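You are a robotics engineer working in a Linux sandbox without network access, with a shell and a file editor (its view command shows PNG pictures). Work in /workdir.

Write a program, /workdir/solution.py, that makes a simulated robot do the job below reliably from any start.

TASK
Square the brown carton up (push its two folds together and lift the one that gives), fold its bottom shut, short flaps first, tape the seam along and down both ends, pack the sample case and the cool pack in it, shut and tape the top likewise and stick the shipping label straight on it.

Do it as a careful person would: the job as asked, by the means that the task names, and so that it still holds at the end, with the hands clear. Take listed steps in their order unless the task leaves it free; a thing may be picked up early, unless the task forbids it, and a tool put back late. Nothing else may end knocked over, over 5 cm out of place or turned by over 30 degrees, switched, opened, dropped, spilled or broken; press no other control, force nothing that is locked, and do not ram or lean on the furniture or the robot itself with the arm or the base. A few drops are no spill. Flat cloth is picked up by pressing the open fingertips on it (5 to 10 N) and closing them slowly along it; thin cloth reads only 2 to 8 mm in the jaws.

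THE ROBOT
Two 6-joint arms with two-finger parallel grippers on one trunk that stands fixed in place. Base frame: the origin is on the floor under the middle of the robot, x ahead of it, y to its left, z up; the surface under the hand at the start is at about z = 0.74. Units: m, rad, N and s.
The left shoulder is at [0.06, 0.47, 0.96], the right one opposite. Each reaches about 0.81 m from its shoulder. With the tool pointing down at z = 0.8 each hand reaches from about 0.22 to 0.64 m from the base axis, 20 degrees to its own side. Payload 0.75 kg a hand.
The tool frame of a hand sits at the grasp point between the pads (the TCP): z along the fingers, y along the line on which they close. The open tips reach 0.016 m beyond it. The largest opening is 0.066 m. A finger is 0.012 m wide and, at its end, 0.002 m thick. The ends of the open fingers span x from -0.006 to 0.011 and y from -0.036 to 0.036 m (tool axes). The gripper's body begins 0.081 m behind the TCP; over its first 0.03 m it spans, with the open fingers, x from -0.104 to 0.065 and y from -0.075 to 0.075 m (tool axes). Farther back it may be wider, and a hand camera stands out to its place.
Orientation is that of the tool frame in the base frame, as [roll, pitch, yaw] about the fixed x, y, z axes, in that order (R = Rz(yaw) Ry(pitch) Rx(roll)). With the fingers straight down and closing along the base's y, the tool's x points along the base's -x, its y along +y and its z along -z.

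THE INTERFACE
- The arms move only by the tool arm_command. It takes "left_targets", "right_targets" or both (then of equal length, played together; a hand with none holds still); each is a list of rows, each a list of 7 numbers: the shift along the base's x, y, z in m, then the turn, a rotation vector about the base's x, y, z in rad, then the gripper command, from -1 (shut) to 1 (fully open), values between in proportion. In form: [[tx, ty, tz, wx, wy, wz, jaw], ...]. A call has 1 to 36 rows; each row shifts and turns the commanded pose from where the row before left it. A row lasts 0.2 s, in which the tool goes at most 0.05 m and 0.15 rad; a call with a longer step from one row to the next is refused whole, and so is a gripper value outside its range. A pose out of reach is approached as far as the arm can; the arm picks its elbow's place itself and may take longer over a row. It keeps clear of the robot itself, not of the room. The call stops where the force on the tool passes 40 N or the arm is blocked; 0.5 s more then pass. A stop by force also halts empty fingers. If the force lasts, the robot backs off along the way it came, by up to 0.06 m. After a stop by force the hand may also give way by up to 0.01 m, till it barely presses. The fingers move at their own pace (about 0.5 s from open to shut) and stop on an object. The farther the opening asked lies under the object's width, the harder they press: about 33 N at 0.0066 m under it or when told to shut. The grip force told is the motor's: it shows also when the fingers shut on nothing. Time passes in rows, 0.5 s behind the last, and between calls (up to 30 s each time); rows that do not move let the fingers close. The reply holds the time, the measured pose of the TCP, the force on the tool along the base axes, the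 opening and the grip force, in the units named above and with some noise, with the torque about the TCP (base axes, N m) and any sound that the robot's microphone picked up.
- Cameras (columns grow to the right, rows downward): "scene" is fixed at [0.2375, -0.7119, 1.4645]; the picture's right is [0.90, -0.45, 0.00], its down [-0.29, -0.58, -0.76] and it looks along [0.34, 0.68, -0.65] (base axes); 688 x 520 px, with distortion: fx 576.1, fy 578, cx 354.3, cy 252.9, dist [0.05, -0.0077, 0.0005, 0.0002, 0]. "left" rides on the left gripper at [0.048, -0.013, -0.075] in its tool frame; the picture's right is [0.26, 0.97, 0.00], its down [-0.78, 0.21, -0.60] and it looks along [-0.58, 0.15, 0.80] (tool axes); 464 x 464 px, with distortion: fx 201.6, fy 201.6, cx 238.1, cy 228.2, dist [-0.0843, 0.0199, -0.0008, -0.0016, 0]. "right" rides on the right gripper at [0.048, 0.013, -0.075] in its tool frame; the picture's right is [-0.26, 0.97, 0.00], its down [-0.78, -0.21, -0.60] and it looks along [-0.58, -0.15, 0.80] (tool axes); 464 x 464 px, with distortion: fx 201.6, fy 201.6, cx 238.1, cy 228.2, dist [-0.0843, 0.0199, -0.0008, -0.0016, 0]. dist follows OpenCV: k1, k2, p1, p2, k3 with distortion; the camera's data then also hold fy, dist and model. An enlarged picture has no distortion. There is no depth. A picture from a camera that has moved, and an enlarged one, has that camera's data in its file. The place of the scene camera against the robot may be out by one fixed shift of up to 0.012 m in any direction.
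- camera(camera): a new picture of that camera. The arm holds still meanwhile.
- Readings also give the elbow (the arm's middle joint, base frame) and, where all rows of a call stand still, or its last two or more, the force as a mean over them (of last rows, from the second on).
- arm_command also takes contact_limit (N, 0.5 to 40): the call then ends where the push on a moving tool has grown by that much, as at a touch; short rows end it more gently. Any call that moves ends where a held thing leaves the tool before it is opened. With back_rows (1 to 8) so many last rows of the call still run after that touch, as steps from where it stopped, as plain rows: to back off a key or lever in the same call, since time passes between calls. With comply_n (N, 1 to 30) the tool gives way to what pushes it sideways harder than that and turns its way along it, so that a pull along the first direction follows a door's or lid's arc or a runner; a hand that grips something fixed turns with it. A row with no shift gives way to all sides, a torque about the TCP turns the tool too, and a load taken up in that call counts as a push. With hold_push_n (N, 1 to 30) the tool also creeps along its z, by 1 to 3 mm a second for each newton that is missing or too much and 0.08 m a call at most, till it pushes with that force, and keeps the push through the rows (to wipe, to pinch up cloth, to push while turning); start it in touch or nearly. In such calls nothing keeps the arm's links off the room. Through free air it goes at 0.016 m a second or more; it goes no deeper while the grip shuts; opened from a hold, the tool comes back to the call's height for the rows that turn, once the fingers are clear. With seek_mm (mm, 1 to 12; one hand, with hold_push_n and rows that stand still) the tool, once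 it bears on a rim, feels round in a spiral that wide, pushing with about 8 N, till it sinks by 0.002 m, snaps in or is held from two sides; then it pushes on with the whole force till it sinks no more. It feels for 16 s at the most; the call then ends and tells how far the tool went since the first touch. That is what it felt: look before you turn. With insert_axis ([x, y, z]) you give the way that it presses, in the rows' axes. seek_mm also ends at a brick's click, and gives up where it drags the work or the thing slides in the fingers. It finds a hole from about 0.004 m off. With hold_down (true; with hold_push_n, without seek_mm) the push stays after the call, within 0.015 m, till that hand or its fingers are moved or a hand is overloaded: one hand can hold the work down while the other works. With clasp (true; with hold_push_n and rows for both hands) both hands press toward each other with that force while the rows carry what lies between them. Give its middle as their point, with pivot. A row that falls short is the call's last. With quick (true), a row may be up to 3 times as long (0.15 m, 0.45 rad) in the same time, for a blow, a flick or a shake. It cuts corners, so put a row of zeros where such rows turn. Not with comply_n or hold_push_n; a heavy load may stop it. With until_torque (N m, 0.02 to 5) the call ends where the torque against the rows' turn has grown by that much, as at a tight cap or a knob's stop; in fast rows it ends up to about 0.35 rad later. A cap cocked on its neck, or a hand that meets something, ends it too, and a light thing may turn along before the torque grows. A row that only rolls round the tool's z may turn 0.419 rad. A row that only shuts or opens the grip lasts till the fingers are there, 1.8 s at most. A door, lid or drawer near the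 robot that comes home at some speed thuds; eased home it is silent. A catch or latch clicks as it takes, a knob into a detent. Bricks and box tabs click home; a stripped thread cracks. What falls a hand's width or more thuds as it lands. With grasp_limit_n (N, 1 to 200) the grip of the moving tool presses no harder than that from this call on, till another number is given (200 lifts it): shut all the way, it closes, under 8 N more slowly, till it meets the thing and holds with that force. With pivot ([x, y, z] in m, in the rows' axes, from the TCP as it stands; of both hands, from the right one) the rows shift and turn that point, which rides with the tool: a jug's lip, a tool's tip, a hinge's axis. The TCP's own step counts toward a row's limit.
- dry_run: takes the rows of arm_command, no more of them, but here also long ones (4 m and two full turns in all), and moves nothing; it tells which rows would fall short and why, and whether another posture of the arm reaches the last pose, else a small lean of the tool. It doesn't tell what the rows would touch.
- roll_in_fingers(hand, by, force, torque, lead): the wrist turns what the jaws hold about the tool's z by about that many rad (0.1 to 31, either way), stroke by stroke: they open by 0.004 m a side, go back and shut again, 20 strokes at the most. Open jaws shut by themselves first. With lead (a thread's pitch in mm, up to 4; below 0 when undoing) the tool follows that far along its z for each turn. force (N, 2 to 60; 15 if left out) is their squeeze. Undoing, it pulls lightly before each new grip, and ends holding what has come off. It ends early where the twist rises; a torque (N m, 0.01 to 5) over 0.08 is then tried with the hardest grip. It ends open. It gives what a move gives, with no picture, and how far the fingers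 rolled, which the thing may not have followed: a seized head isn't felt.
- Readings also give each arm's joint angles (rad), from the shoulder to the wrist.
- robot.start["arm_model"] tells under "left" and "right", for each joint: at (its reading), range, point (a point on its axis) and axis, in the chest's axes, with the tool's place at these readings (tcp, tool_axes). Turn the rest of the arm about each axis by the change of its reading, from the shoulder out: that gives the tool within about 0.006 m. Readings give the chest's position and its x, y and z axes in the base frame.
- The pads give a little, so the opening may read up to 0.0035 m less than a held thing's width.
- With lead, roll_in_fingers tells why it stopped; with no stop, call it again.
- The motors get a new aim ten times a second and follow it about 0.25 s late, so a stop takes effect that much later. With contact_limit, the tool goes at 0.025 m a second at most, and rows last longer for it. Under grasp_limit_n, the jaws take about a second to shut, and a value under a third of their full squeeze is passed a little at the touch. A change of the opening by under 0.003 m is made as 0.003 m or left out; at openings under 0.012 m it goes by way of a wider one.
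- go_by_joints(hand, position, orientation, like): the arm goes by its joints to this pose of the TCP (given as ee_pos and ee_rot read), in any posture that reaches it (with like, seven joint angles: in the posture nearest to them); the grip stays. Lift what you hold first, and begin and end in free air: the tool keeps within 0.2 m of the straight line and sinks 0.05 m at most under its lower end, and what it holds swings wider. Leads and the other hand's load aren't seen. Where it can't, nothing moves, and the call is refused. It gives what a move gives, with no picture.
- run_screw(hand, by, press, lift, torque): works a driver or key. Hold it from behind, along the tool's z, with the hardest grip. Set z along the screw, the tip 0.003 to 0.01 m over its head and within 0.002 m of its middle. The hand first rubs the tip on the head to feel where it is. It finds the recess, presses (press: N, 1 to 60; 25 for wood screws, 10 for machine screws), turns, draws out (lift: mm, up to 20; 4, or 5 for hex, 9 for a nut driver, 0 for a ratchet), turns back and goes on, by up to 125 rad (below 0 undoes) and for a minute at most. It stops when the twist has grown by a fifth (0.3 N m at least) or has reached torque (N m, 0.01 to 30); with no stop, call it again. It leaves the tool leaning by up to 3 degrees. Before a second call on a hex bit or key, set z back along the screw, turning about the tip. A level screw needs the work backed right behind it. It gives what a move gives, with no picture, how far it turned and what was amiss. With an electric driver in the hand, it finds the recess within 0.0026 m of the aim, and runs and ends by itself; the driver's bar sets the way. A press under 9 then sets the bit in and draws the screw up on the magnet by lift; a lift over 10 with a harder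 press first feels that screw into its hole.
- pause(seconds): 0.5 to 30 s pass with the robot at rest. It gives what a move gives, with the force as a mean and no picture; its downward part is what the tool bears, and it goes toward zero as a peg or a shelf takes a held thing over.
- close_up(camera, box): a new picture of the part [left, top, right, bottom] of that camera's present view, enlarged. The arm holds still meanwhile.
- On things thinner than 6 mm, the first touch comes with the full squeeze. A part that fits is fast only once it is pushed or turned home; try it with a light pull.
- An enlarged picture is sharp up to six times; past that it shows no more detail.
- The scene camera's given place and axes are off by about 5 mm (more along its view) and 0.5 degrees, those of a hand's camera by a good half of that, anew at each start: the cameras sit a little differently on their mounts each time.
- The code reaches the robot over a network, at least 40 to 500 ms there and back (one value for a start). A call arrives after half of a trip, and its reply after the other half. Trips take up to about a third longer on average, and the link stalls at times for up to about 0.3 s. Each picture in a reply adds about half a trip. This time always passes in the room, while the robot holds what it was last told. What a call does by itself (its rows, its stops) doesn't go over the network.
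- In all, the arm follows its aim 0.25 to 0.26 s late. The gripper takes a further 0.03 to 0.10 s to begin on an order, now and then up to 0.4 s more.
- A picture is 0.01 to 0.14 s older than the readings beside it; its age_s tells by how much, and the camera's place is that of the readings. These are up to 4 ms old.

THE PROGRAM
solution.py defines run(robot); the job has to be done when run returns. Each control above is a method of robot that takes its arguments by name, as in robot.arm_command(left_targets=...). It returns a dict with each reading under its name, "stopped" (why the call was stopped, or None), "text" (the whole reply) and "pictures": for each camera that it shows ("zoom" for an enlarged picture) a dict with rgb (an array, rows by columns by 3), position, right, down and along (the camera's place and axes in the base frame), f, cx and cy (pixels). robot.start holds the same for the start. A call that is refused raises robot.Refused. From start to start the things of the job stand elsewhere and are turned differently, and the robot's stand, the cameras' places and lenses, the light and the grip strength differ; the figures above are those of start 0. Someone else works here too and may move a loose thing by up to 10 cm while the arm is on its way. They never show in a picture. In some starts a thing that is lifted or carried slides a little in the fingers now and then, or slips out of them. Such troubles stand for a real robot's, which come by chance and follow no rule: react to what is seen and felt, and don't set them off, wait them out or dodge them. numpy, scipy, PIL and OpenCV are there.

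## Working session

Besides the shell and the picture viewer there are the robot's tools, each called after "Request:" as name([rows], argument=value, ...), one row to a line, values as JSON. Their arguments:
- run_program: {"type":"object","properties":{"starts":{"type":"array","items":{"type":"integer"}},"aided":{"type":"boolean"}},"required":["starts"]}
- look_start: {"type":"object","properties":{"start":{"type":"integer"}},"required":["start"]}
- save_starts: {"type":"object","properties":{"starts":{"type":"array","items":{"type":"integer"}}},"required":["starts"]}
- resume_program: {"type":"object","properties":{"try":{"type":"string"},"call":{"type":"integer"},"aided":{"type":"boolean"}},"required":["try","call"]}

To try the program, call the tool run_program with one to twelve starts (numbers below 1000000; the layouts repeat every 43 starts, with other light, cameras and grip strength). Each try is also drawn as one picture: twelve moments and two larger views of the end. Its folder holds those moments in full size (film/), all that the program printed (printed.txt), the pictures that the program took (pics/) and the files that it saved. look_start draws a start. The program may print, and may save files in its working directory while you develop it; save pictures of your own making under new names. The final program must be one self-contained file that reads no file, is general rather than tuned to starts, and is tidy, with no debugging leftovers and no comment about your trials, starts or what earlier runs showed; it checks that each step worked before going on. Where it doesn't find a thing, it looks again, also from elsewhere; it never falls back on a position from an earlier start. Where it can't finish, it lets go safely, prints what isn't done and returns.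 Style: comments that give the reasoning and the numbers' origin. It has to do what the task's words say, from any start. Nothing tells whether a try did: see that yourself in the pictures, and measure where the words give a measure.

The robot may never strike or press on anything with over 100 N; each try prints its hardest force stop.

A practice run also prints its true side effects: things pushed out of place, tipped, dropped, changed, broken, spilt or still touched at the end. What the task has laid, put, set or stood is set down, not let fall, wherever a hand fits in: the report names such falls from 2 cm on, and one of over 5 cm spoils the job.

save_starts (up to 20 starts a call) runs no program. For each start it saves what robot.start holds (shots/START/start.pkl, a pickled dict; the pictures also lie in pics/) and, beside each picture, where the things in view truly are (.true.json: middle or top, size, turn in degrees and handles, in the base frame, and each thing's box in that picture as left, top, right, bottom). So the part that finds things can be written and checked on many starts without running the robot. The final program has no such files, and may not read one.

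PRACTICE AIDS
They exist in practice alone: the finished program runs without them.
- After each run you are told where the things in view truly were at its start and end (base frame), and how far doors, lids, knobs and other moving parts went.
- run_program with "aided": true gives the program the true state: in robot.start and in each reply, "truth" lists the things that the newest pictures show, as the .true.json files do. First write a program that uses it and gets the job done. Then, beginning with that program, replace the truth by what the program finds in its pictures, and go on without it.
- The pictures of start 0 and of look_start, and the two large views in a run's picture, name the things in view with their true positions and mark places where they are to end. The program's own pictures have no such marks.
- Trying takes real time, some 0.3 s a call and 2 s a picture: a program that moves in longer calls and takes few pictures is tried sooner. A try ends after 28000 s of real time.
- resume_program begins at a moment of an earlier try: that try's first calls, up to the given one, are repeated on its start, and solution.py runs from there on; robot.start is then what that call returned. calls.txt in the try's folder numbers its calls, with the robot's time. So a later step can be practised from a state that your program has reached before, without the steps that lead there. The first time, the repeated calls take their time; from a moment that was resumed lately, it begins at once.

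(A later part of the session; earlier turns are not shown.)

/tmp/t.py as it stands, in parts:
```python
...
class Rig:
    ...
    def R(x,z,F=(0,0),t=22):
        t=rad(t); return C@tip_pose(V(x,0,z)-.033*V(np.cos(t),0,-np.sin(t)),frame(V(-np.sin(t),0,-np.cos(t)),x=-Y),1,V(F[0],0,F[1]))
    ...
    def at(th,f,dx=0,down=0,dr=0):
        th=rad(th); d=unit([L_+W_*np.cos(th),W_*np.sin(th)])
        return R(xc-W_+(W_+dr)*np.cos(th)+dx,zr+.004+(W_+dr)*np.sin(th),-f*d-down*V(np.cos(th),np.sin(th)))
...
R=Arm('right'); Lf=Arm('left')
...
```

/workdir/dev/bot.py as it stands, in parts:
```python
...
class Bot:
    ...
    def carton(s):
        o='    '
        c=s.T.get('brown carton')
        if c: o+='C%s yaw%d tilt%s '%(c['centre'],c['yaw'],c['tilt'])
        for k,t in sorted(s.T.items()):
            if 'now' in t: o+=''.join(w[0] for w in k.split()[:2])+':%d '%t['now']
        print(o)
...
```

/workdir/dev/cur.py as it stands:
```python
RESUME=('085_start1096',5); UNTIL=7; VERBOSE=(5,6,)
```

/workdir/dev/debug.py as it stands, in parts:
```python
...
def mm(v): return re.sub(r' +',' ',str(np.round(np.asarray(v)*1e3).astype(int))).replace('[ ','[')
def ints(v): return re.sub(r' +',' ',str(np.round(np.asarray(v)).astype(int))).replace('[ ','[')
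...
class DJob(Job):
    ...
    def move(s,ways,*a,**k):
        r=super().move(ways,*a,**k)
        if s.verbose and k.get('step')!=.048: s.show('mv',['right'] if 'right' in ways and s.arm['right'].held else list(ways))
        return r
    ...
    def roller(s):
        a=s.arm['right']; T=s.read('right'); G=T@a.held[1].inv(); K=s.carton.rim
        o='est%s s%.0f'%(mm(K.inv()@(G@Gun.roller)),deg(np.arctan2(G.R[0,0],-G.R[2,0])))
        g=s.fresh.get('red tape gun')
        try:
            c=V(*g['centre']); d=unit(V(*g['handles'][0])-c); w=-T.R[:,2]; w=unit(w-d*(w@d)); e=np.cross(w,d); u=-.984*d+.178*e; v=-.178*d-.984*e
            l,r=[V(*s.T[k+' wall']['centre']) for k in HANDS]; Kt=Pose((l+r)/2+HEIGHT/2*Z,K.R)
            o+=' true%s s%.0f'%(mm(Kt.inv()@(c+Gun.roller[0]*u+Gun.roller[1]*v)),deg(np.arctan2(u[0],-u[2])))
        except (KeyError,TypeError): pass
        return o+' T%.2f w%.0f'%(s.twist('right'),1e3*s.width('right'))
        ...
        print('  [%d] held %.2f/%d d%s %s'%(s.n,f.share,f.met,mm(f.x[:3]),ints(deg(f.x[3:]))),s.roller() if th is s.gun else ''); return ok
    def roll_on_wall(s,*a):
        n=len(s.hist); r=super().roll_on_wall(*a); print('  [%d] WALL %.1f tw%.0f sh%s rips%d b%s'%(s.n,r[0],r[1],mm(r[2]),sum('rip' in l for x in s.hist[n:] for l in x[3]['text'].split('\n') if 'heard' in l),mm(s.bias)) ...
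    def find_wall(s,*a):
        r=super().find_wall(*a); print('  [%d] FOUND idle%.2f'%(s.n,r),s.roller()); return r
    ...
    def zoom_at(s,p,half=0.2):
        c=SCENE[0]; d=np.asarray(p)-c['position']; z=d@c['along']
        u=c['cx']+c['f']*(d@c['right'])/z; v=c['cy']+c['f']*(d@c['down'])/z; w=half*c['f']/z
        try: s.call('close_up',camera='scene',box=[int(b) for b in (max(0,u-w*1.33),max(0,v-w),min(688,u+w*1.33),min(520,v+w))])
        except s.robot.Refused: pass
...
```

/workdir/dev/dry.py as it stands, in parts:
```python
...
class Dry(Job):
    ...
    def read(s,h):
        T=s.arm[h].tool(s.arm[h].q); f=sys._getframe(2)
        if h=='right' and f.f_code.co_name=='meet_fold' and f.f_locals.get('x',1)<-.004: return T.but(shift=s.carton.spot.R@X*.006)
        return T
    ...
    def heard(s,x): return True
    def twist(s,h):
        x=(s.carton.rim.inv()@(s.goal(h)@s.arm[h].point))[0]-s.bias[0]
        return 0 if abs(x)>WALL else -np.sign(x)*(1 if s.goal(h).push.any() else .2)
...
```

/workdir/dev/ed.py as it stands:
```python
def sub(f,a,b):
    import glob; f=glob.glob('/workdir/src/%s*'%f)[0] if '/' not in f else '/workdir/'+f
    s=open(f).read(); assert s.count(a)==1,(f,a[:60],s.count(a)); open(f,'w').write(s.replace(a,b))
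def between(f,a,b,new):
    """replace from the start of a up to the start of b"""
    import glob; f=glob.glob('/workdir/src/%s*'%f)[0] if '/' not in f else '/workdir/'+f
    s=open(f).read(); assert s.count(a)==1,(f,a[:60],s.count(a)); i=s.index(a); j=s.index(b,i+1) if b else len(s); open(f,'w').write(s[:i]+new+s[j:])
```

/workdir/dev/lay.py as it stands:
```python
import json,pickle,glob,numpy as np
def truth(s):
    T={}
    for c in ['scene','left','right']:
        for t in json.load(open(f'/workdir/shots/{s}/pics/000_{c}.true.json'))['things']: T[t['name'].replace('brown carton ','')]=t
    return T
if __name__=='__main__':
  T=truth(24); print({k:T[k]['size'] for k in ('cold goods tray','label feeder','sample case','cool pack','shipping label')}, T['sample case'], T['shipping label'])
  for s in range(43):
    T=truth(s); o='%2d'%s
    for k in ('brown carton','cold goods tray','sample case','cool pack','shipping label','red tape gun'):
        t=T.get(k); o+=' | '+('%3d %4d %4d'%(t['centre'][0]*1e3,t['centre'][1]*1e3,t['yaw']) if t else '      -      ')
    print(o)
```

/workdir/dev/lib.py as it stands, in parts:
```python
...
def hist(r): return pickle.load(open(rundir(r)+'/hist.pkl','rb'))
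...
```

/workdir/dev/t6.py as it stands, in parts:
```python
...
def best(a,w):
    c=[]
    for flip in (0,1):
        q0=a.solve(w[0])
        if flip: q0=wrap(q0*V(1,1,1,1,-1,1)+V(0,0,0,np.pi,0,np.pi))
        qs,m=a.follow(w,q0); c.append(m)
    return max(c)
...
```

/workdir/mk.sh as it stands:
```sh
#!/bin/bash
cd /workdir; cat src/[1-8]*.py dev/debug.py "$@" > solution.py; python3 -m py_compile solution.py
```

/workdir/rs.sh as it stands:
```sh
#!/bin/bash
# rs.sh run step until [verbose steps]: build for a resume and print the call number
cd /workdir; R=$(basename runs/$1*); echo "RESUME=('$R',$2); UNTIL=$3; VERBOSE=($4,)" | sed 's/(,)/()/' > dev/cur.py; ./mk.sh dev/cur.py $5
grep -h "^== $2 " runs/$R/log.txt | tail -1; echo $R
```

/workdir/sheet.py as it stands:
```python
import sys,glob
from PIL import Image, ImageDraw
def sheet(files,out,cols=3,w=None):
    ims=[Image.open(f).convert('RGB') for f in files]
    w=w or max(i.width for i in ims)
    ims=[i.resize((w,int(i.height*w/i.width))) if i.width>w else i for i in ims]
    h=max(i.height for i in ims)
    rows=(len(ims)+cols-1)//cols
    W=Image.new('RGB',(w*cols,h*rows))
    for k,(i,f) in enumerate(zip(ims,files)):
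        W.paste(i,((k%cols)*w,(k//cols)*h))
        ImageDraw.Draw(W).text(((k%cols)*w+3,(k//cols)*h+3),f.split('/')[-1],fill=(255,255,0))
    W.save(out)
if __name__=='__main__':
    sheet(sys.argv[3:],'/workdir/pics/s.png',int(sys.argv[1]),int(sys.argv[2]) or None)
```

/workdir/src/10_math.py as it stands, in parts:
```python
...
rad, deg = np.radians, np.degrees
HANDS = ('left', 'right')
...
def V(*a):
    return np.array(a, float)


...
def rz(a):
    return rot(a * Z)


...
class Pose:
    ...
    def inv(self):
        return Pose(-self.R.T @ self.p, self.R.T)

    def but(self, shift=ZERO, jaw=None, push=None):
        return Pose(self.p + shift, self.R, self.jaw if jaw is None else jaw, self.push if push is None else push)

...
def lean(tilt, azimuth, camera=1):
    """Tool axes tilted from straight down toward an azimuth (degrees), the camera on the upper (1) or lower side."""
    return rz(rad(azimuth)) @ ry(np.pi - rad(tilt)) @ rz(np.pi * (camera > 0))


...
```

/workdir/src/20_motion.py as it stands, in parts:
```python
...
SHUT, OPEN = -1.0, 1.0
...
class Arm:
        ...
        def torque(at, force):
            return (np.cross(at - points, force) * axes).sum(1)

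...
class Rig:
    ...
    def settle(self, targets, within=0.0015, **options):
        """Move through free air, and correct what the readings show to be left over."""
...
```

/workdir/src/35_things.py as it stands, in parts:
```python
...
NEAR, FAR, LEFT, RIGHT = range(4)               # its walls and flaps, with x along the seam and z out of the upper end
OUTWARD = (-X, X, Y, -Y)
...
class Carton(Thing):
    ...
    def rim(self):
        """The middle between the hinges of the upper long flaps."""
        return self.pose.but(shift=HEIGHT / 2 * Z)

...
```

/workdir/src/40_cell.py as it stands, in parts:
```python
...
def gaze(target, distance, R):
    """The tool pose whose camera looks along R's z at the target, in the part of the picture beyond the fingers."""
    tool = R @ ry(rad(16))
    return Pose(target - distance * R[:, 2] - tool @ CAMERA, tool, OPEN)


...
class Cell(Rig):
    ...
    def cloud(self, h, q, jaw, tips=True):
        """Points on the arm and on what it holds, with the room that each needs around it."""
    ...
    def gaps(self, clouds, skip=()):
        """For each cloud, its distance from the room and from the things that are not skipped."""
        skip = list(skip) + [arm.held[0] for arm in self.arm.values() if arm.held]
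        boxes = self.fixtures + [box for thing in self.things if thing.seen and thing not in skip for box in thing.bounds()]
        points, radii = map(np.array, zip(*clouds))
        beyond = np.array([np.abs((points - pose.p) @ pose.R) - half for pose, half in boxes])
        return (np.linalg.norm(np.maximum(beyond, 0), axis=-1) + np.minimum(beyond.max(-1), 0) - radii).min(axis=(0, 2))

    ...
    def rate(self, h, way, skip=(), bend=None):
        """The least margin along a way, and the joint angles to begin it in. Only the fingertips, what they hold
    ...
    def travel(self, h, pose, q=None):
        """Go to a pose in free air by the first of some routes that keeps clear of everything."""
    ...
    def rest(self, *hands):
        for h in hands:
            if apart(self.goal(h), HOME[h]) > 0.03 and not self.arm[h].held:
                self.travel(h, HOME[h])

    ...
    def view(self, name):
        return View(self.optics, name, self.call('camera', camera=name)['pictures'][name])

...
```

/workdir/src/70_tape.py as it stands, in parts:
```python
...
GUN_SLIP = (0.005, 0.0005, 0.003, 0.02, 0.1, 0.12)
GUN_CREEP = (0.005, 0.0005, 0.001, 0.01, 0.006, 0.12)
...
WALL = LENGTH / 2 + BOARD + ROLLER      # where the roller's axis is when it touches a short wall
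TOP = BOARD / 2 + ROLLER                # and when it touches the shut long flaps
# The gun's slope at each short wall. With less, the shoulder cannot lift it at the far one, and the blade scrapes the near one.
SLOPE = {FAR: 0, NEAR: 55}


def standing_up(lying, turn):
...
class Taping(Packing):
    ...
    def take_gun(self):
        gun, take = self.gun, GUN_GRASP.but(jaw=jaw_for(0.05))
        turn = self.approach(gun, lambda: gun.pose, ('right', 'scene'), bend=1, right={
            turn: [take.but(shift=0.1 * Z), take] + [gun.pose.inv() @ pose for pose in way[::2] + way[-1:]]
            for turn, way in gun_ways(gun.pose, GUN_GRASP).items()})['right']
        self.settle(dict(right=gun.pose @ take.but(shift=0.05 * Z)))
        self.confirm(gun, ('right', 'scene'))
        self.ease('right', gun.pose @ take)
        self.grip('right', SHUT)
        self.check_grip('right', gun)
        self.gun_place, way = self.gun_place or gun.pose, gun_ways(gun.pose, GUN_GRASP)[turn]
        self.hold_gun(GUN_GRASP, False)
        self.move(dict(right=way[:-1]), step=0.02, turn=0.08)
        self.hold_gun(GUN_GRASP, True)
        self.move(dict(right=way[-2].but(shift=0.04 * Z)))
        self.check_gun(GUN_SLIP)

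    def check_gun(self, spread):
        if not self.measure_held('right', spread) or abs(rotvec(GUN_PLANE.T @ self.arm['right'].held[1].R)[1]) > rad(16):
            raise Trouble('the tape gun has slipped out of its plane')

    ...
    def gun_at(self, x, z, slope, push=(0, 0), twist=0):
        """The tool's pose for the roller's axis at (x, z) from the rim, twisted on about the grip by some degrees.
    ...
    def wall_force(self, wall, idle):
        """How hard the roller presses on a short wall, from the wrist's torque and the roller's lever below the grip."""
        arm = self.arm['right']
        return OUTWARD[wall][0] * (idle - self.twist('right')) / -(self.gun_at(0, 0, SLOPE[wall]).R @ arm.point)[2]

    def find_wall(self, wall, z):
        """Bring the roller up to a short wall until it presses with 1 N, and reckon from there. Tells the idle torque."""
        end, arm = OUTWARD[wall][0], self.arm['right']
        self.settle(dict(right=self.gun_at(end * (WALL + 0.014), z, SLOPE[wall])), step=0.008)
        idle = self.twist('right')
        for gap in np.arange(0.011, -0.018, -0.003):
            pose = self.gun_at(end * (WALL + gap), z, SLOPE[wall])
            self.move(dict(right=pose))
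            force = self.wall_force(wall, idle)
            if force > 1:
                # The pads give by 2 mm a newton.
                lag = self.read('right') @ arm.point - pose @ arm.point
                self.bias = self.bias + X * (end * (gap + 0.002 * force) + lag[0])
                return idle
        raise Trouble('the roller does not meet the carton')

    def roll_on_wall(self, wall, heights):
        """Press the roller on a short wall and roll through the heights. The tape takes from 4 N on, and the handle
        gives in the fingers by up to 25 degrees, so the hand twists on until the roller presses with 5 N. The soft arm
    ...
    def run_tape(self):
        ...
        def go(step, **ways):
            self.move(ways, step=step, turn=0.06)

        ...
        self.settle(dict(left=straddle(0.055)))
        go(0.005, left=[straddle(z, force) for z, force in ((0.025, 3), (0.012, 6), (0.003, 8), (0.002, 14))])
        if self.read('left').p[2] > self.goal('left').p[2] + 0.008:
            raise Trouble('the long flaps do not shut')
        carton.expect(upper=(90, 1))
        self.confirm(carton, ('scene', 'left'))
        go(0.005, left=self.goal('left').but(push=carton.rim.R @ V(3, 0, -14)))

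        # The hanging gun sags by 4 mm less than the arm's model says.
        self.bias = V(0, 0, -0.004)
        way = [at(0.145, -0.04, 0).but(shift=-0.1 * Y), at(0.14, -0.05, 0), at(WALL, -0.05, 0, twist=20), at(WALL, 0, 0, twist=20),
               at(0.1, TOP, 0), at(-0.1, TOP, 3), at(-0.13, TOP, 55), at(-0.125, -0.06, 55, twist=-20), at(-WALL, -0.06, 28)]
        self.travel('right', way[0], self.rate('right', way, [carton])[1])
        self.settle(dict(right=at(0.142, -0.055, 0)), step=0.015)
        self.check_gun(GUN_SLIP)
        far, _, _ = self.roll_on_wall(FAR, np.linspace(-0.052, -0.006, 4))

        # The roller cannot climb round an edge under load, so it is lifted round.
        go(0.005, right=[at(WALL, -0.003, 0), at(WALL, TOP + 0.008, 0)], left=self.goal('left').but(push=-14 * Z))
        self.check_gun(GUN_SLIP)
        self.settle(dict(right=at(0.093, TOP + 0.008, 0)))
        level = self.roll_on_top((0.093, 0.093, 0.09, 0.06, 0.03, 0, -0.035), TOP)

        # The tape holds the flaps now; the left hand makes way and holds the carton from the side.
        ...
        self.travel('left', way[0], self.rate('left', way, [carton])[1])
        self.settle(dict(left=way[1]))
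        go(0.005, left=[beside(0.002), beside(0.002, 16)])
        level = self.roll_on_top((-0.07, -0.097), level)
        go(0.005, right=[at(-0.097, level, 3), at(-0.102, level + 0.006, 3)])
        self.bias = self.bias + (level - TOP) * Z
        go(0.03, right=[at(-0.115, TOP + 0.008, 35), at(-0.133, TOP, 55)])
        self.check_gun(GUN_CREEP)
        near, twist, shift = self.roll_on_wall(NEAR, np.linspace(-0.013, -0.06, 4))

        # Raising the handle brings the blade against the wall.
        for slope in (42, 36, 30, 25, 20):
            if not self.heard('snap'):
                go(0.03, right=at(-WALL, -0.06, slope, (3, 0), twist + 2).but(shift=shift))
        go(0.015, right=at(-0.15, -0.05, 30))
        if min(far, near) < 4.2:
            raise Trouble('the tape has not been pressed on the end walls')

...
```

```bash
cd /workdir && python3 - <<'E'
exec(open('/workdir/dev/ed.py').read())
between('70','    def find_wall','    def roll_on_wall','''    def find_wall(self, wall, z):
        """Bring the roller up to a short wall until it just presses, and reckon from there. Tells the idle torque.
        A weak grip may yield before the touch shows; the roller's place is then taken as it was seen."""
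        end, arm, torques = OUTWARD[wall][0], self.arm['right'], []
        self.settle(dict(right=self.gun_at(end * (WALL + 0.015), z, SLOPE[wall])), step=0.008)
        for gap in np.arange(0.012, -0.013, -0.003):
            pose = self.gun_at(end * (WALL + gap), z, SLOPE[wall])
            self.move(dict(right=pose))
            torques.append(self.twist('right'))
            force = self.wall_force(wall, np.median(torques))
            if force > 0.65:
                # The pads give by 3 mm a newton.
                lag = self.read('right') @ arm.point - pose @ arm.point
                self.bias = self.bias + X * (end * (gap + 0.003 * force) + lag[0])
                break
        return np.median(torques)

''')
sub('70',"np.linspace(-0.013, -0.06, 4)","np.linspace(-0.013, -DROP, 4)")
sub('70',"np.linspace(-0.052, -0.006, 4)","np.linspace(-DROP, -0.006, 4)")
sub('70',"at(-WALL, -0.06, slope, (3, 0), twist + 2)","at(-WALL, -DROP, slope, (3, 0), twist + 2)")
sub('70',"SLOPE = {FAR: 0, NEAR: 55}\n","SLOPE = {FAR: 0, NEAR: 55}\nDROP = 0.052            # how far the tape goes down the short walls, as in the leaflet\n")
sub('70',"""        # The hanging gun sags by 4 mm less than the arm's model says.
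        self.bias = V(0, 0, -0.004)""","""        # The hanging gun sags by 4 mm less than the arm's model says, and it swings some 5 mm to the left on the far wall.
        self.bias = V(0, -0.005, -0.004)""")
sub('70',"""        self.check_gun(GUN_SLIP)
        self.settle(dict(right=at(0.093, TOP + 0.008, 0)))""","""        self.check_gun(GUN_SLIP)
        self.bias = self.bias * V(1, 0, 1)
        self.settle(dict(right=at(0.093, TOP + 0.008, 0)))""")
s=open('/workdir/dev/debug.py').read()
s=s.replace("""deg(np.arctan2(u[0],-u[2])))
""","""deg(np.arctan2(u[0],-u[2])))+' o%.0f/%.0f'%(deg(np.arcsin(u@K.R[:,1])),deg(np.arcsin(G.R[:,0]@K.R[:,1])))
""")
open('/workdir/dev/debug.py','w').write(s)
E
cat > tl.sh <<'E'
#!/bin/bash
# tl.sh run [awk filter]: the gun's lines only
cat runs/$1*/log.txt | sed -E 's/^ +//; s/ mv / /; s/ w2[12] */ /' | grep -v '|l\||r\|saw' | cut -c1-${W:-110}
E
chmod +x tl.sh; ./rs.sh 085_start1077 13 15 13,14
```

```text
== 13 tape the top (call 585, t 1020, real 1017)
085_start1077
```

Request:
resume_program(try="085_start1077", call=585, aided=true)

```text
start 1077: the program ran to its end; ended at 1196 s after 110 calls; force stops 0; side effects: none; picture: runs/088_start1077/film.png
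truly, at the start (base frame, m): sample case middle [0.458, 0.246, 0.771], turned -9.0 degrees; brown carton inside top [0.422, -0.078, 0.816], turned -90.0 degrees; cool pack middle [0.441, 0.144, 0.761], turned -9.0 degrees; shipping label middle [0.636, 0.14, 0.815], turned -90.0 degrees; brown carton left bottom flap middle [0.383, -0.045, 0.748], turned to 0.0 degrees (shut 90.0, open 0.0); brown carton front bottom flap middle [0.379, -0.078, 0.742], turned to 0.0 degrees (shut 90.0, open 0.0); brown carton left wall middle [0.467, -0.045, 0.748], turned to 2.0 degrees (shut 90.0, open 0.0); brown carton back bottom flap middle [0.38, -0.223, 0.751], turned to 0.0 degrees (shut 90.0, open 0.0); brown carton back wall middle [0.467, -0.223, 0.751], turned to 178.0 degrees (shut 90.0, open 0.0); brown carton left top flap middle [0.551, -0.045, 0.748], turned to 0.0 degrees (shut 90.0, open 0.0); brown carton front top flap middle [0.555, -0.078, 0.742], turned to 0.0 degrees (shut 90.0, open 0.0); cold goods tray middle [0.45, 0.195, 0.748], turned -9.0 degrees; brown carton back top flap middle [0.555, -0.223, 0.751], turned to 0.0 degrees (shut 90.0, open 0.0); label feeder middle [0.662, 0.14, 0.777], turned -90.0 degrees
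truly, at the end (base frame, m): brown carton middle [0.396, -0.225, 0.792], turned 176.0 degrees; sample case middle [0.37, -0.177, 0.774], turned 177.0 degrees; shipping label middle [0.636, 0.14, 0.815], turned -90.0 degrees; red tape gun middle [0.492, -0.448, 0.769], turned 4.0 degrees; brown carton front top flap middle [0.398, -0.188, 0.843], turned to 90.2 degrees (shut 90.0, open 0.0); brown carton left top flap middle [0.467, -0.156, 0.839], turned to 90.0 degrees (shut 90.0, open 0.0); cold goods tray middle [0.45, 0.195, 0.748], turned -9.0 degrees; brown carton left wall middle [0.504, -0.157, 0.792], turned to 87.3 degrees (shut 90.0, open 0.0); brown carton left bottom flap middle [0.467, -0.156, 0.745], turned to 89.7 degrees (shut 90.0, open 0.0); brown carton right top flap middle [0.327, -0.144, 0.839], turned to 90.0 degrees (shut 90.0, open 0.0); brown carton back top flap middle [0.396, -0.113, 0.843], turned to 90.3 degrees (shut 90.0, open 0.0); brown carton back wall middle [0.399, -0.076, 0.792], turned to 92.7 degrees (shut 90.0, open 0.0); brown carton right bottom flap middle [0.327, -0.144, 0.745], turned to 89.7 degrees (shut 90.0, open 0.0); brown carton right wall middle [0.291, -0.143, 0.792], turned to 87.3 degrees (shut 90.0, open 0.0); brown carton back bottom flap middle [0.396, -0.113, 0.742], turned to 90.0 degrees (shut 90.0, open 0.0); label feeder middle [0.662, 0.14, 0.777], turned -90.0 degrees
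truly, parts that move: brown carton left bottom flap turns from 90 (shut) to 0 (open) degrees: 0 at the start, 0 to 154.1 on the way, 89.7 at the end; brown carton front bottom flap turns from 90 (shut) to 0 (open) degrees: 0 at the start, -2.2 to 90.4 on the way, 90 at the end; brown carton left wall turns from 90 (shut) to 0 (open) degrees: 2 at the start, 2 to 133.9 on the way, 87.3 at the end; brown carton back bottom flap turns from 90 (shut) to 0 (open) degrees: 0 at the start, 0 to 90.4 on the way, 90 at the end; brown carton back wall turns from 90 (shut) to 0 (open) degrees: 178 at the start, 46.1 to 178 on the way, 92.7 at the end; brown carton left top flap turns from 90 (shut) to 0 (open) degrees: 0 at the start, 0 to 145.7 on the way, 90 at the end; brown carton front top flap turns from 90 (shut) to 0 (open) degrees: 0 at the start, -66.1 to 90.4 on the way, 90.2 at the end; brown carton back top flap turns from 90 (shut) to 0 (open) degrees: 0 at the start, -70 to 90.4 on the way, 90.3 at the end
```

```bash
cd /workdir && ./tl.sh 088 | awk 'NR<4 || /held|WALL|FOUND|snap|Could/ || NR>44' | head -70
```

```text
== 13 tape the top (call 585, t 1020, real 0)
approach {'r': (-15, 18)}
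[602] est[271 -347 -82] s49 true[268 -342 -89] s48 o-4/-6 T-0.01 
[604] held 0.85/103 d[-6 0 -1] [0 2 1] est[272 -345 -51] s48 true[268 -344 -50] s48 o-5/-4 T0.26 
[615] held 0.93/108 d[-5 0 0] [0 3 0] est[143 3 -63] s0 true[141 0 -61] s0 o2/3 T0.09 
[624] FOUND idle0.05 est[123 -6 -55] s1 true[122 -7 -53] s1 o-0/0 T-0.10 
[636] WALL 5.2 tw16 sh[1 -2 1] rips4 b[4 -5 -4] est[81 -6 5] s-14 true[122 1 -9] s-1 o2/-0 T-1.06 w25
[638] held 0.90/103 d[-6 0 0] [0 2 -1] est[127 6 11] s1 true[127 5 16] s1 o3/3 T0.10 
[655] est[-94 -2 18] s3 true[-99 -3 22] s3 o-0/0 T0.11 
[656] est[-129 -3 8] s54 true[-137 -2 8] s53 o-0/-0 T0.35 
[657] held 0.94/87 d[1 1 0] [0 0 1] est[-131 -3 6] s53 true[-135 -5 8] s53 o-1/-0 T0.35 
[658] est[-131 -3 -20] s54 true[-137 -3 -18] s54 o-1/-0 T0.31 
[659] est[-132 -3 -20] s55 true[-137 -4 -18] s56 o-1/-0 T0.33 
[660] est[-132 2 -17] s55 true[-138 3 -15] s55 o0/0 T0.29 
[661] est[-128 3 -15] s55 true[-135 1 -14] s55 o-0/0 T0.27 
[662] est[-126 4 -13] s56 true[-130 2 -11] s56 o-0/1 T0.30 
[663] est[-123 3 -16] s55 true[-130 3 -16] s55 o0/0 T0.28 
[664] est[-120 3 -15] s55 true[-126 3 -14] s55 o0/1 T0.27 
[665] est[-117 5 -15] s55 true[-123 5 -13] s55 o0/1 T0.30 
[666] est[-115 5 -17] s55 true[-121 4 -16] s55 o0/1 T0.35 
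[667] est[-115 5 -18] s55 true[-121 4 -18] s54 o0/1 T0.42 
[667] FOUND idle0.30 est[-115 5 -18] s55 true[-121 4 -18] s54 o0/1 T0.42 
[668] est[-114 2 -17] s55 true[-122 1 -18] s54 o-1/-0 T0.49 
[669] est[-112 -1 -15] s56 true[-121 -4 -17] s55 o-1/-0 T0.76 
[670] est[-108 -3 -10] s58 true[-119 -3 -15] s55 o-1/-1 T0.81 
[671] est[-104 -3 -3] s60 true[-120 -2 -15] s56 o-1/-1 T0.86 w23 
[672] est[-101 -3 1] s62 true[-121 -4 -15] s56 o-1/-1 T0.93 w23 rip
[673] est[-97 -2 10] s65 true[-121 -4 -13] s57 o-1/-0 T1.01 w24 
[674] est[-97 3 0] s65 true[-121 0 -25] s57 o-1/0 T1.04 w24 rip
[675] est[-95 2 -15] s65 true[-122 0 -42] s56 o-0/0 T1.02 w24 rip
[676] est[-94 3 -29] s65 true[-122 0 -56] s56 o-0/1 T1.06 w24 rip
[676] WALL 5.1 tw-12 sh[0 -2 -3] rips4 b[4 0 -4] est[-94 3 -29] s65 true[-122 0 -56] s56 o-0/1 T1.06 w24
[677] est[-142 5 -49] s31 true[-179 3 -59] s22 o0/1 T0.18 w24 
[678] heard: snap
[678] est[-140 9 85] s32 true[-176 8 75] s22 o1/1 T0.21 w24 
== 14 put the tape gun back (call 680, t 1172, real 202)
[682] held 0.98/91 d[-3 0 1] [0 3 8] est[246 -345 -9] s40 true[238 -346 -7] s40 o-5/-4 T0.22 w24
[683] est[269 -345 -68] s49 true[262 -343 -67] s49 o-5/-5 T0.30 w24 
[684] est[270 -344 -67] s49 true[261 -343 -68] s49 o-5/-5 T0.36 w24 
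[685] est[274 -349 -57] s50 true[266 -349 -57] s50 o-6/-6 T0.27 w24 
[686] est[272 -348 -79] s50 true[264 -347 -80] s49 o-5/-5 T0.32 w24 
[687] est[271 -310 -62] s91 true[262 -283 -75] s87 o18/10 T-0.05 
[688] held 0.96/110 d[-1 0 0] [0 4 -8] est[270 -281 -76] s87 true[261 -281 -74] s88 o19/19 T-0.05 
[689] est[268 -310 -69] s90 true[261 -310 -72] s89 o11/10 T-0.12 
[690] est[269 -321 -71] s90 true[262 -321 -74] s89 o8/8 T-0.06 
== 15 stick the label on (call 695, t 1194, real 227)
```

```bash
cd /workdir && python3 - <<'E'
exec(open('/workdir/dev/lib.py').read())
for r in ('088_start1077','087_start1096','085_start1079','085_start1085','085_start1088','085_start1089','085_start1109'):
    print(r,[(n,l[7:]) for n,name,k,rep in hist(r) for l in rep['text'].split('\n') if 'heard' in l and l!='heard: rip'])
E
ls runs/088_start1077/pics | tail -4; ls runs/088_start1077/film
```

```text
088_start1077 [(631, 'snap, rip'), (676, 'snap, rip'), (678, 'snap')]
087_start1096 [(293, 'snap'), (376, 'snap, rip'), (426, 'snap')]
085_start1079 [(293, 'snap'), (665, 'snap, rip'), (714, 'snap, rip'), (716, 'snap')]
085_start1085 [(265, 'snap'), (605, 'snap, rip'), (654, 'snap, rip'), (656, 'snap')]
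085_start1088 [(295, 'snap'), (677, 'rip, snap, rip'), (678, 'snap, rip'), (679, 'snap, rip'), (727, 'snap, rip'), (729, 'snap')]
085_start1089 [(269, 'snap'), (662, 'snap, rip'), (708, 'rip, snap, rip'), (710, 'snap')]
085_start1109 [(337, 'snap'), (681, 'snap, rip'), (726, 'snap, rip'), (728, 'snap')]
752_scene.json
752_scene.png
753_zoom.json
753_zoom.png
00_0s.png
01_54s.png
02_90s.png
03_159s.png
04_226s.png
05_367s.png
06_505s.png
07_731s.png
08_855s.png
09_1033s.png
10_1066s.png
11_1196s.png
```

```bash
cd /workdir && cat > dev/x1.py <<'E'
def extra(b):
    b.rest(*HANDS); rim=b.carton.rim
    for h,end in (('right',1),('left',1),('right',-1)):
        target=rim@V(end*.108,0,-.045); best=None
        for tilt,az,roll,d in product((35,45,55,65),range(-80,81,20),(0,180,90,-90),(.14,.18)):
            pose=gaze(target,d,lean(tilt,az+(180 if end>0 else 0))@rz(rad(roll)))
            m,q=b.rate(h,[pose]); g=b.gaps([b.cloud(h,q,OPEN)])[0]
            if m>.1 and g>.015:
                sc=np.sin(rad(tilt))*np.cos(rad(az))
                if best is None or sc>best[0]: best=(sc,pose,q)
        if best:
            b.travel(h,best[1],best[2]); b.view(h); print('wall picture',h,end,b.n,round(best[0],2)); b.rest(h)
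    b.zoom_at(rim@V(-.108,0,-.05),.08)
E
./rs.sh 088_start1077 15 15 "" dev/x1.py; tail -3 runs/088_start1077/calls.txt
```

```text
== 15 stick the label on (call 695, t 1194, real 227)
088_start1077
693 1194.6 s camera
694 1195.1 s camera
695 1195.6 s close_up
```

Request:
resume_program(try="088_start1077", call=695, aided=true)

```text
start 1077: the program ran to its end; ended at 1236 s after 10 calls; force stops 0; side effects: none; picture: runs/089_start1077/film.png
truly, at the start (base frame, m): sample case middle [0.458, 0.246, 0.771], turned -9.0 degrees; brown carton inside top [0.422, -0.078, 0.816], turned -90.0 degrees; cool pack middle [0.441, 0.144, 0.761], turned -9.0 degrees; shipping label middle [0.636, 0.14, 0.815], turned -90.0 degrees; brown carton left bottom flap middle [0.383, -0.045, 0.748], turned to 0.0 degrees (shut 90.0, open 0.0); brown carton front bottom flap middle [0.379, -0.078, 0.742], turned to 0.0 degrees (shut 90.0, open 0.0); brown carton left wall middle [0.467, -0.045, 0.748], turned to 2.0 degrees (shut 90.0, open 0.0); brown carton back bottom flap middle [0.38, -0.223, 0.751], turned to 0.0 degrees (shut 90.0, open 0.0); brown carton back wall middle [0.467, -0.223, 0.751], turned to 178.0 degrees (shut 90.0, open 0.0); brown carton left top flap middle [0.551, -0.045, 0.748], turned to 0.0 degrees (shut 90.0, open 0.0); brown carton front top flap middle [0.555, -0.078, 0.742], turned to 0.0 degrees (shut 90.0, open 0.0); cold goods tray middle [0.45, 0.195, 0.748], turned -9.0 degrees; brown carton back top flap middle [0.555, -0.223, 0.751], turned to 0.0 degrees (shut 90.0, open 0.0); label feeder middle [0.662, 0.14, 0.777], turned -90.0 degrees
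truly, at the end (base frame, m): brown carton middle [0.396, -0.225, 0.792], turned 176.0 degrees; shipping label middle [0.636, 0.14, 0.815], turned -90.0 degrees; brown carton front top flap middle [0.398, -0.188, 0.843], turned to 90.2 degrees (shut 90.0, open 0.0); brown carton right top flap middle [0.327, -0.144, 0.839], turned to 90.0 degrees (shut 90.0, open 0.0); brown carton left top flap middle [0.467, -0.156, 0.839], turned to 90.0 degrees (shut 90.0, open 0.0); brown carton back top flap middle [0.396, -0.113, 0.843], turned to 90.3 degrees (shut 90.0, open 0.0); brown carton right wall middle [0.291, -0.143, 0.792], turned to 87.4 degrees (shut 90.0, open 0.0); cold goods tray middle [0.45, 0.195, 0.748], turned -9.0 degrees; red tape gun middle [0.49, -0.447, 0.769], turned 4.0 degrees; brown carton right bottom flap middle [0.327, -0.144, 0.745], turned to 89.7 degrees (shut 90.0, open 0.0); brown carton back wall middle [0.399, -0.076, 0.792], turned to 92.6 degrees (shut 90.0, open 0.0); brown carton left wall middle [0.504, -0.157, 0.792], turned to 87.4 degrees (shut 90.0, open 0.0); brown carton back bottom flap middle [0.396, -0.113, 0.742], turned to 90.0 degrees (shut 90.0, open 0.0); label feeder middle [0.662, 0.14, 0.777], turned -90.0 degrees
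truly, parts that move: brown carton left bottom flap turns from 90 (shut) to 0 (open) degrees: 0 at the start, 0 to 89.7 on the way, 89.7 at the end; brown carton front bottom flap turns from 90 (shut) to 0 (open) degrees: 0 at the start, 0 to 90.1 on the way, 90 at the end; brown carton left wall turns from 90 (shut) to 0 (open) degrees: 2 at the start, 2 to 87.4 on the way, 87.4 at the end; brown carton back bottom flap turns from 90 (shut) to 0 (open) degrees: 0 at the start, 0 to 90 on the way, 90 at the end; brown carton back wall turns from 90 (shut) to 0 (open) degrees: 178 at the start, 92.6 to 178 on the way, 92.6 at the end; brown carton left top flap turns from 90 (shut) to 0 (open) degrees: 0 at the start, 0 to 90.2 on the way, 90 at the end; brown carton front top flap turns from 90 (shut) to 0 (open) degrees: 0 at the start, 0 to 90.3 on the way, 90.2 at the end; brown carton back top flap turns from 90 (shut) to 0 (open) degrees: 0 at the start, 0 to 90.4 on the way, 90.3 at the end
```

```bash
cd /workdir && cat runs/089_start1077/log.txt; F=$(ls runs/089_start1077/pics/*.png | tail -4); echo $F; python3 sheet.py 2 620 $F
```

```text
== 15 stick the label on (call 695, t 1194, real 0)
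wall picture right 1 699 0.54
wall picture right -1 703 0.91
runs/089_start1077/pics/756_zoom.png runs/089_start1077/pics/760_right.png runs/089_start1077/pics/764_right.png runs/089_start1077/pics/766_zoom.png
```

View /workdir/pics/s.png

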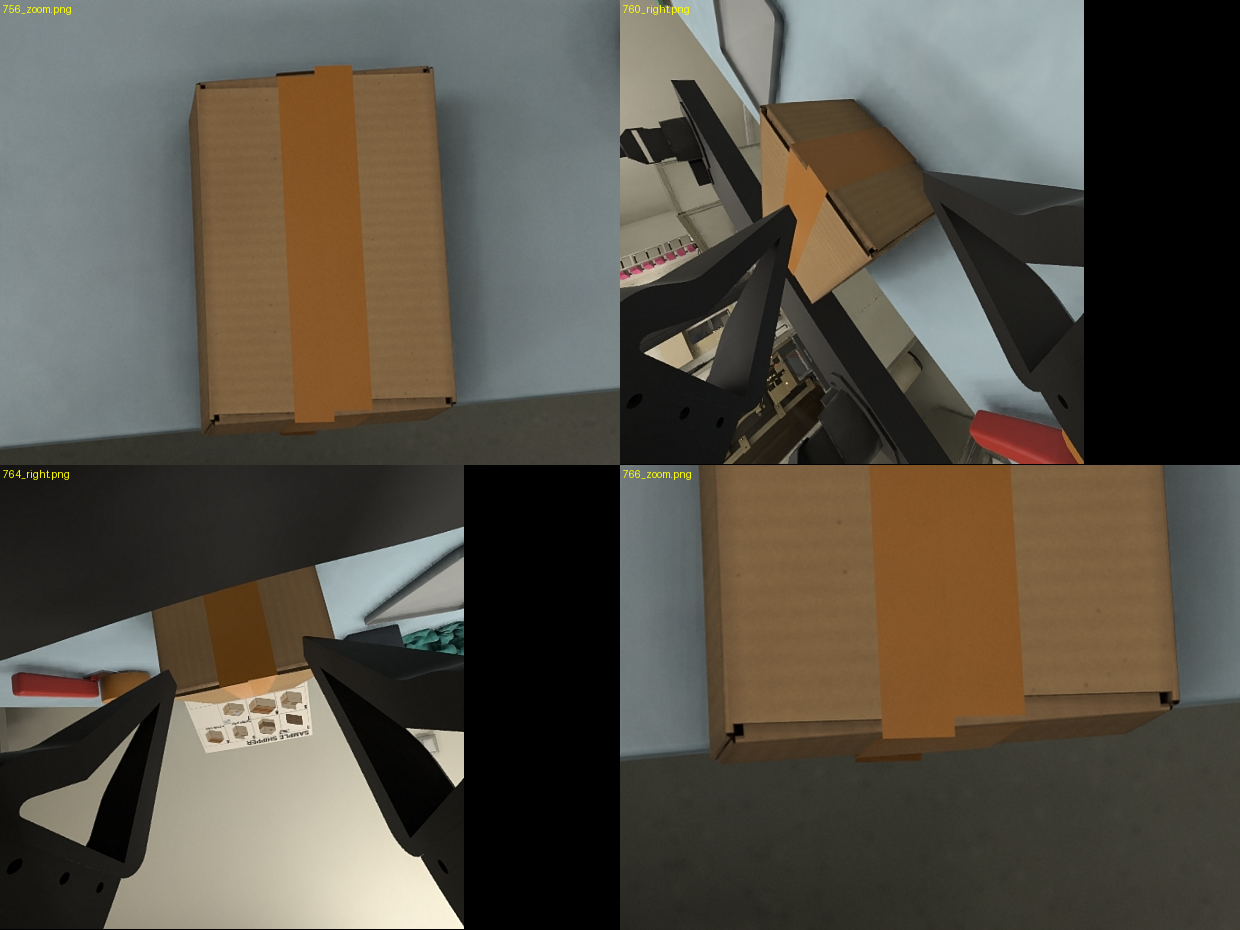

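```bash
cd /workdir && ./rs.sh 087_start1096 7 7 "" dev/x1.py
```

```text
== 7 tip the carton on its end (call 441, t 698, real 410)
087_start1096
```

Request:
resume_program(try="087_start1096", call=441, aided=true)

```text
start 1096: the program ran to its end; ended at 740 s after 10 calls; force stops 0; side effects: none; picture: runs/090_start1096/film.png
truly, at the start (base frame, m): brown carton middle [0.368, -0.186, 0.742], turned -82.0 degrees; sample case middle [0.37, 0.033, 0.771], turned -174.0 degrees; brown carton inside top [0.324, -0.192, 0.816], turned -82.0 degrees; cool pack middle [0.358, 0.137, 0.761], turned -174.0 degrees; shipping label middle [0.536, 0.033, 0.815], turned -81.0 degrees; cold goods tray middle [0.364, 0.085, 0.748], turned -174.0 degrees; brown carton back wall middle [0.388, -0.33, 0.751], turned to 178.0 degrees (shut 90.0, open 0.0); brown carton back top flap middle [0.475, -0.318, 0.751], turned to 0.0 degrees (shut 90.0, open 0.0); brown carton back bottom flap middle [0.301, -0.342, 0.751], turned to 0.0 degrees (shut 90.0, open 0.0); brown carton left bottom flap middle [0.281, -0.165, 0.748], turned to 0.0 degrees (shut 90.0, open 0.0); brown carton left wall middle [0.364, -0.154, 0.748], turned to 2.0 degrees (shut 90.0, open 0.0); brown carton front top flap middle [0.455, -0.174, 0.742], turned to 0.0 degrees (shut 90.0, open 0.0); brown carton front bottom flap middle [0.282, -0.198, 0.742], turned to 0.0 degrees (shut 90.0, open 0.0); brown carton left top flap middle [0.447, -0.143, 0.748], turned to 0.0 degrees (shut 90.0, open 0.0); red tape gun middle [0.386, -0.575, 0.769], turned -2.0 degrees; label feeder middle [0.562, 0.037, 0.777], turned -81.0 degrees
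truly, at the end (base frame, m): brown carton middle [0.408, -0.209, 0.864], turned 1.0 degrees; sample case middle [0.37, 0.034, 0.771], turned -173.0 degrees; brown carton inside top [0.407, -0.134, 0.909], turned 1.0 degrees; cool pack middle [0.358, 0.137, 0.761], turned -173.0 degrees; shipping label middle [0.536, 0.033, 0.815], turned -81.0 degrees; brown carton front bottom flap middle [0.407, -0.172, 0.914], turned to 90.3 degrees (shut 90.0, open 0.0); brown carton left bottom flap middle [0.34, -0.137, 0.909], turned to 92.9 degrees (shut 90.0, open 0.0); brown carton left wall middle [0.303, -0.136, 0.864], turned to 87.5 degrees (shut 90.0, open 0.0); brown carton back bottom flap middle [0.412, -0.097, 0.914], turned to 90.5 degrees (shut 90.0, open 0.0); brown carton right bottom flap middle [0.48, -0.132, 0.907], turned to 95.2 degrees (shut 90.0, open 0.0); brown carton back wall middle [0.412, -0.06, 0.864], turned to 92.5 degrees (shut 90.0, open 0.0); brown carton front top flap middle [0.408, -0.209, 0.776], turned to -0.5 degrees (shut 90.0, open 0.0); cold goods tray middle [0.364, 0.085, 0.748], turned -173.0 degrees; brown carton left top flap middle [0.304, -0.136, 0.78], turned to 1.1 degrees (shut 90.0, open 0.0); brown carton right wall middle [0.517, -0.133, 0.864], turned to 87.5 degrees (shut 90.0, open 0.0); red tape gun middle [0.378, -0.572, 0.769], turned 2.0 degrees
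truly, parts that move: brown carton back wall turns from 90 (shut) to 0 (open) degrees: 178 at the start, 92.5 to 178 on the way, 92.5 at the end; brown carton back top flap turns from 90 (shut) to 0 (open) degrees: 0 at the start, 0 to 3.7 on the way, 2 at the end; brown carton back bottom flap turns from 90 (shut) to 0 (open) degrees: 0 at the start, 0 to 90.5 on the way, 90.5 at the end; brown carton left bottom flap turns from 90 (shut) to 0 (open) degrees: 0 at the start, 0 to 93 on the way, 92.9 at the end; brown carton left wall turns from 90 (shut) to 0 (open) degrees: 2 at the start, 2 to 87.5 on the way, 87.5 at the end; brown carton front top flap turns from 90 (shut) to 0 (open) degrees: 0 at the start, -1 to 0.4 on the way, -0.5 at the end; brown carton front bottom flap turns from 90 (shut) to 0 (open) degrees: 0 at the start, 0 to 90.4 on the way, 90.3 at the end; brown carton left top flap turns from 90 (shut) to 0 (open) degrees: 0 at the start, 0 to 1.1 on the way, 1.1 at the end
```

```bash
cd /workdir && cat runs/090_start1096/log.txt; F=$(ls runs/090_start1096/pics/*.png | tail -4); echo $F; python3 sheet.py 2 560 $F
```

```text
== 7 tip the carton on its end (call 441, t 698, real 0)
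wall picture right 1 445 0.45
wall picture right -1 449 0.91
runs/090_start1096/pics/490_zoom.png runs/090_start1096/pics/494_right.png runs/090_start1096/pics/498_right.png runs/090_start1096/pics/501_zoom.png
```

View /workdir/pics/s.png

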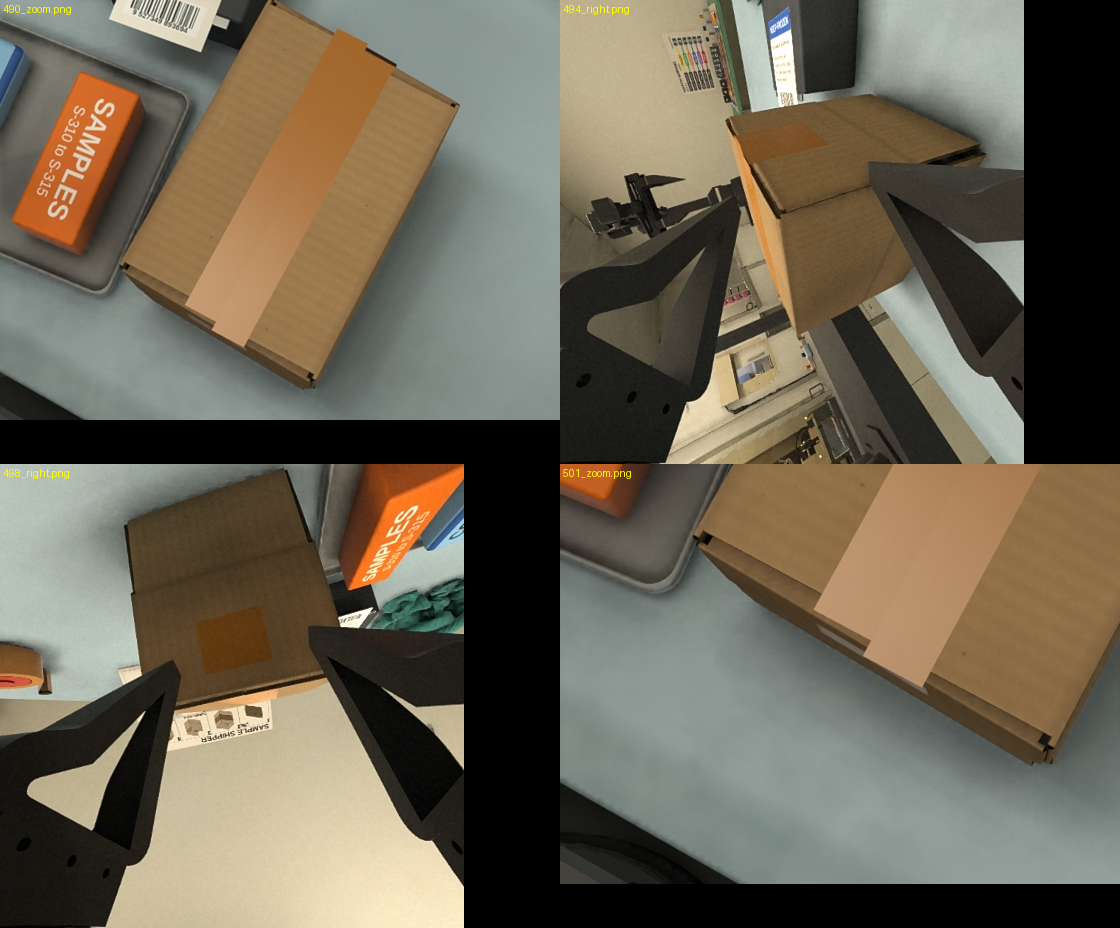

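```bash
cd /workdir && python3 - <<'E'
exec(open('/workdir/dev/ed.py').read())
between('70','    def find_wall','    def roll_on_wall','''    def find_wall(self, wall, z):
        """Bring the roller up to a short wall, see how the gun has yielded, and reckon from where the roller is then.
        A weak grip may yield all the way without the touch showing. Tells the idle torque."""
        end, arm, torques = OUTWARD[wall][0], self.arm['right'], []
        self.settle(dict(right=self.gun_at(end * (WALL + 0.015), z, SLOPE[wall])), step=0.008)
        for gap in np.arange(0.012, -0.013, -0.003):
            self.move(dict(right=self.gun_at(end * (WALL + gap), z, SLOPE[wall])))
            torques.append(self.twist('right'))
            if self.wall_force(wall, np.median(torques)) > 0.9:
                break
        self.check_gun(GUN_CREEP)
        self.bias = V((self.carton.rim.inv() @ self.read('right') @ arm.point)[0] - end * WALL, *self.bias[1:])
        return np.median(torques)

''')
sub('70',"DROP = 0.052            # how far the tape goes down the short walls, as in the leaflet","DROP = 0.044            # how far down the short walls the roller goes; the tape reaches 1 cm farther, as in the leaflet")
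sub('70',"""            if not self.heard('snap'):
                go(0.03, right=at(-WALL, -DROP, slope, (3, 0), twist + 2).but(shift=shift))
""","""            go(0.03, right=at(-WALL, -DROP, slope, (3, 0), twist + 2).but(shift=shift))
            if self.heard('snap'):
                break
""")
sub('70',"np.linspace(-0.013, -DROP, 4)","np.linspace(-0.012, -DROP, 4)")
sub('70',"at(0.142, -0.055, 0)","at(0.142, -DROP, 0)")
E
./rs.sh 085_start1096 5 7 5,6 dev/x1.py
```

```text
== 5 tape the bottom (call 200, t 348, real 351)
085_start1096
```

Request:
resume_program(try="085_start1096", call=200, aided=true)

```text
start 1096: the program ran to its end; ended at 575 s after 135 calls; force stops 0; side effects: none; picture: runs/091_start1096/film.png
truly, at the start (base frame, m): brown carton middle [0.368, -0.186, 0.742], turned -82.0 degrees; sample case middle [0.37, 0.033, 0.771], turned -174.0 degrees; brown carton inside top [0.324, -0.192, 0.816], turned -82.0 degrees; cool pack middle [0.358, 0.137, 0.761], turned -174.0 degrees; shipping label middle [0.536, 0.033, 0.815], turned -81.0 degrees; cold goods tray middle [0.364, 0.085, 0.748], turned -174.0 degrees; brown carton back wall middle [0.388, -0.33, 0.751], turned to 178.0 degrees (shut 90.0, open 0.0); brown carton back top flap middle [0.475, -0.318, 0.751], turned to 0.0 degrees (shut 90.0, open 0.0); brown carton back bottom flap middle [0.301, -0.342, 0.751], turned to 0.0 degrees (shut 90.0, open 0.0); brown carton left bottom flap middle [0.281, -0.165, 0.748], turned to 0.0 degrees (shut 90.0, open 0.0); brown carton left wall middle [0.364, -0.154, 0.748], turned to 2.0 degrees (shut 90.0, open 0.0); brown carton front top flap middle [0.455, -0.174, 0.742], turned to 0.0 degrees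 (shut 90.0, open 0.0); brown carton front bottom flap middle [0.282, -0.198, 0.742], turned to 0.0 degrees (shut 90.0, open 0.0); brown carton left top flap middle [0.447, -0.143, 0.748], turned to 0.0 degrees (shut 90.0, open 0.0); red tape gun middle [0.386, -0.575, 0.769], turned -2.0 degrees; label feeder middle [0.562, 0.037, 0.777], turned -81.0 degrees
truly, at the end (base frame, m): brown carton middle [0.389, -0.207, 0.864], turned -3.0 degrees; sample case middle [0.37, 0.034, 0.771], turned -173.0 degrees; brown carton inside top [0.392, -0.133, 0.909], turned -3.0 degrees; cool pack middle [0.358, 0.137, 0.761], turned -173.0 degrees; shipping label middle [0.536, 0.033, 0.815], turned -81.0 degrees; brown carton front bottom flap middle [0.391, -0.17, 0.914], turned to 90.3 degrees (shut 90.0, open 0.0); brown carton left bottom flap middle [0.326, -0.131, 0.909], turned to 93.0 degrees (shut 90.0, open 0.0); brown carton left wall middle [0.289, -0.128, 0.864], turned to 87.4 degrees (shut 90.0, open 0.0); brown carton right bottom flap middle [0.466, -0.135, 0.908], turned to 93.7 degrees (shut 90.0, open 0.0); brown carton back bottom flap middle [0.401, -0.096, 0.914], turned to 90.4 degrees (shut 90.0, open 0.0); brown carton front top flap middle [0.389, -0.207, 0.776], turned to -0.4 degrees (shut 90.0, open 0.0); brown carton back wall middle [0.402, -0.059, 0.864], turned to 92.6 degrees (shut 90.0, open 0.0); cold goods tray middle [0.364, 0.085, 0.748], turned -173.0 degrees; brown carton right wall middle [0.502, -0.138, 0.864], turned to 87.4 degrees (shut 90.0, open 0.0); brown carton left top flap middle [0.29, -0.128, 0.78], turned to 1.3 degrees (shut 90.0, open 0.0); red tape gun middle [0.38, -0.572, 0.769], turned 0.0 degrees
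truly, parts that move: brown carton back wall turns from 90 (shut) to 0 (open) degrees: 178 at the start, 92.6 to 178 on the way, 92.6 at the end; brown carton back top flap turns from 90 (shut) to 0 (open) degrees: 0 at the start, 0 to 1.6 on the way, 1.6 at the end; brown carton back bottom flap turns from 90 (shut) to 0 (open) degrees: 0 at the start, 0 to 90.4 on the way, 90.4 at the end; brown carton left bottom flap turns from 90 (shut) to 0 (open) degrees: 0 at the start, 0 to 93 on the way, 93 at the end; brown carton left wall turns from 90 (shut) to 0 (open) degrees: 2 at the start, 2 to 87.4 on the way, 87.4 at the end; brown carton front top flap turns from 90 (shut) to 0 (open) degrees: 0 at the start, -0.8 to 0.2 on the way, -0.4 at the end; brown carton front bottom flap turns from 90 (shut) to 0 (open) degrees: 0 at the start, 0 to 90.4 on the way, 90.3 at the end; brown carton left top flap turns from 90 (shut) to 0 (open) degrees: 0 at the start, 0 to 1.4 on the way, 1.3 at the end
```

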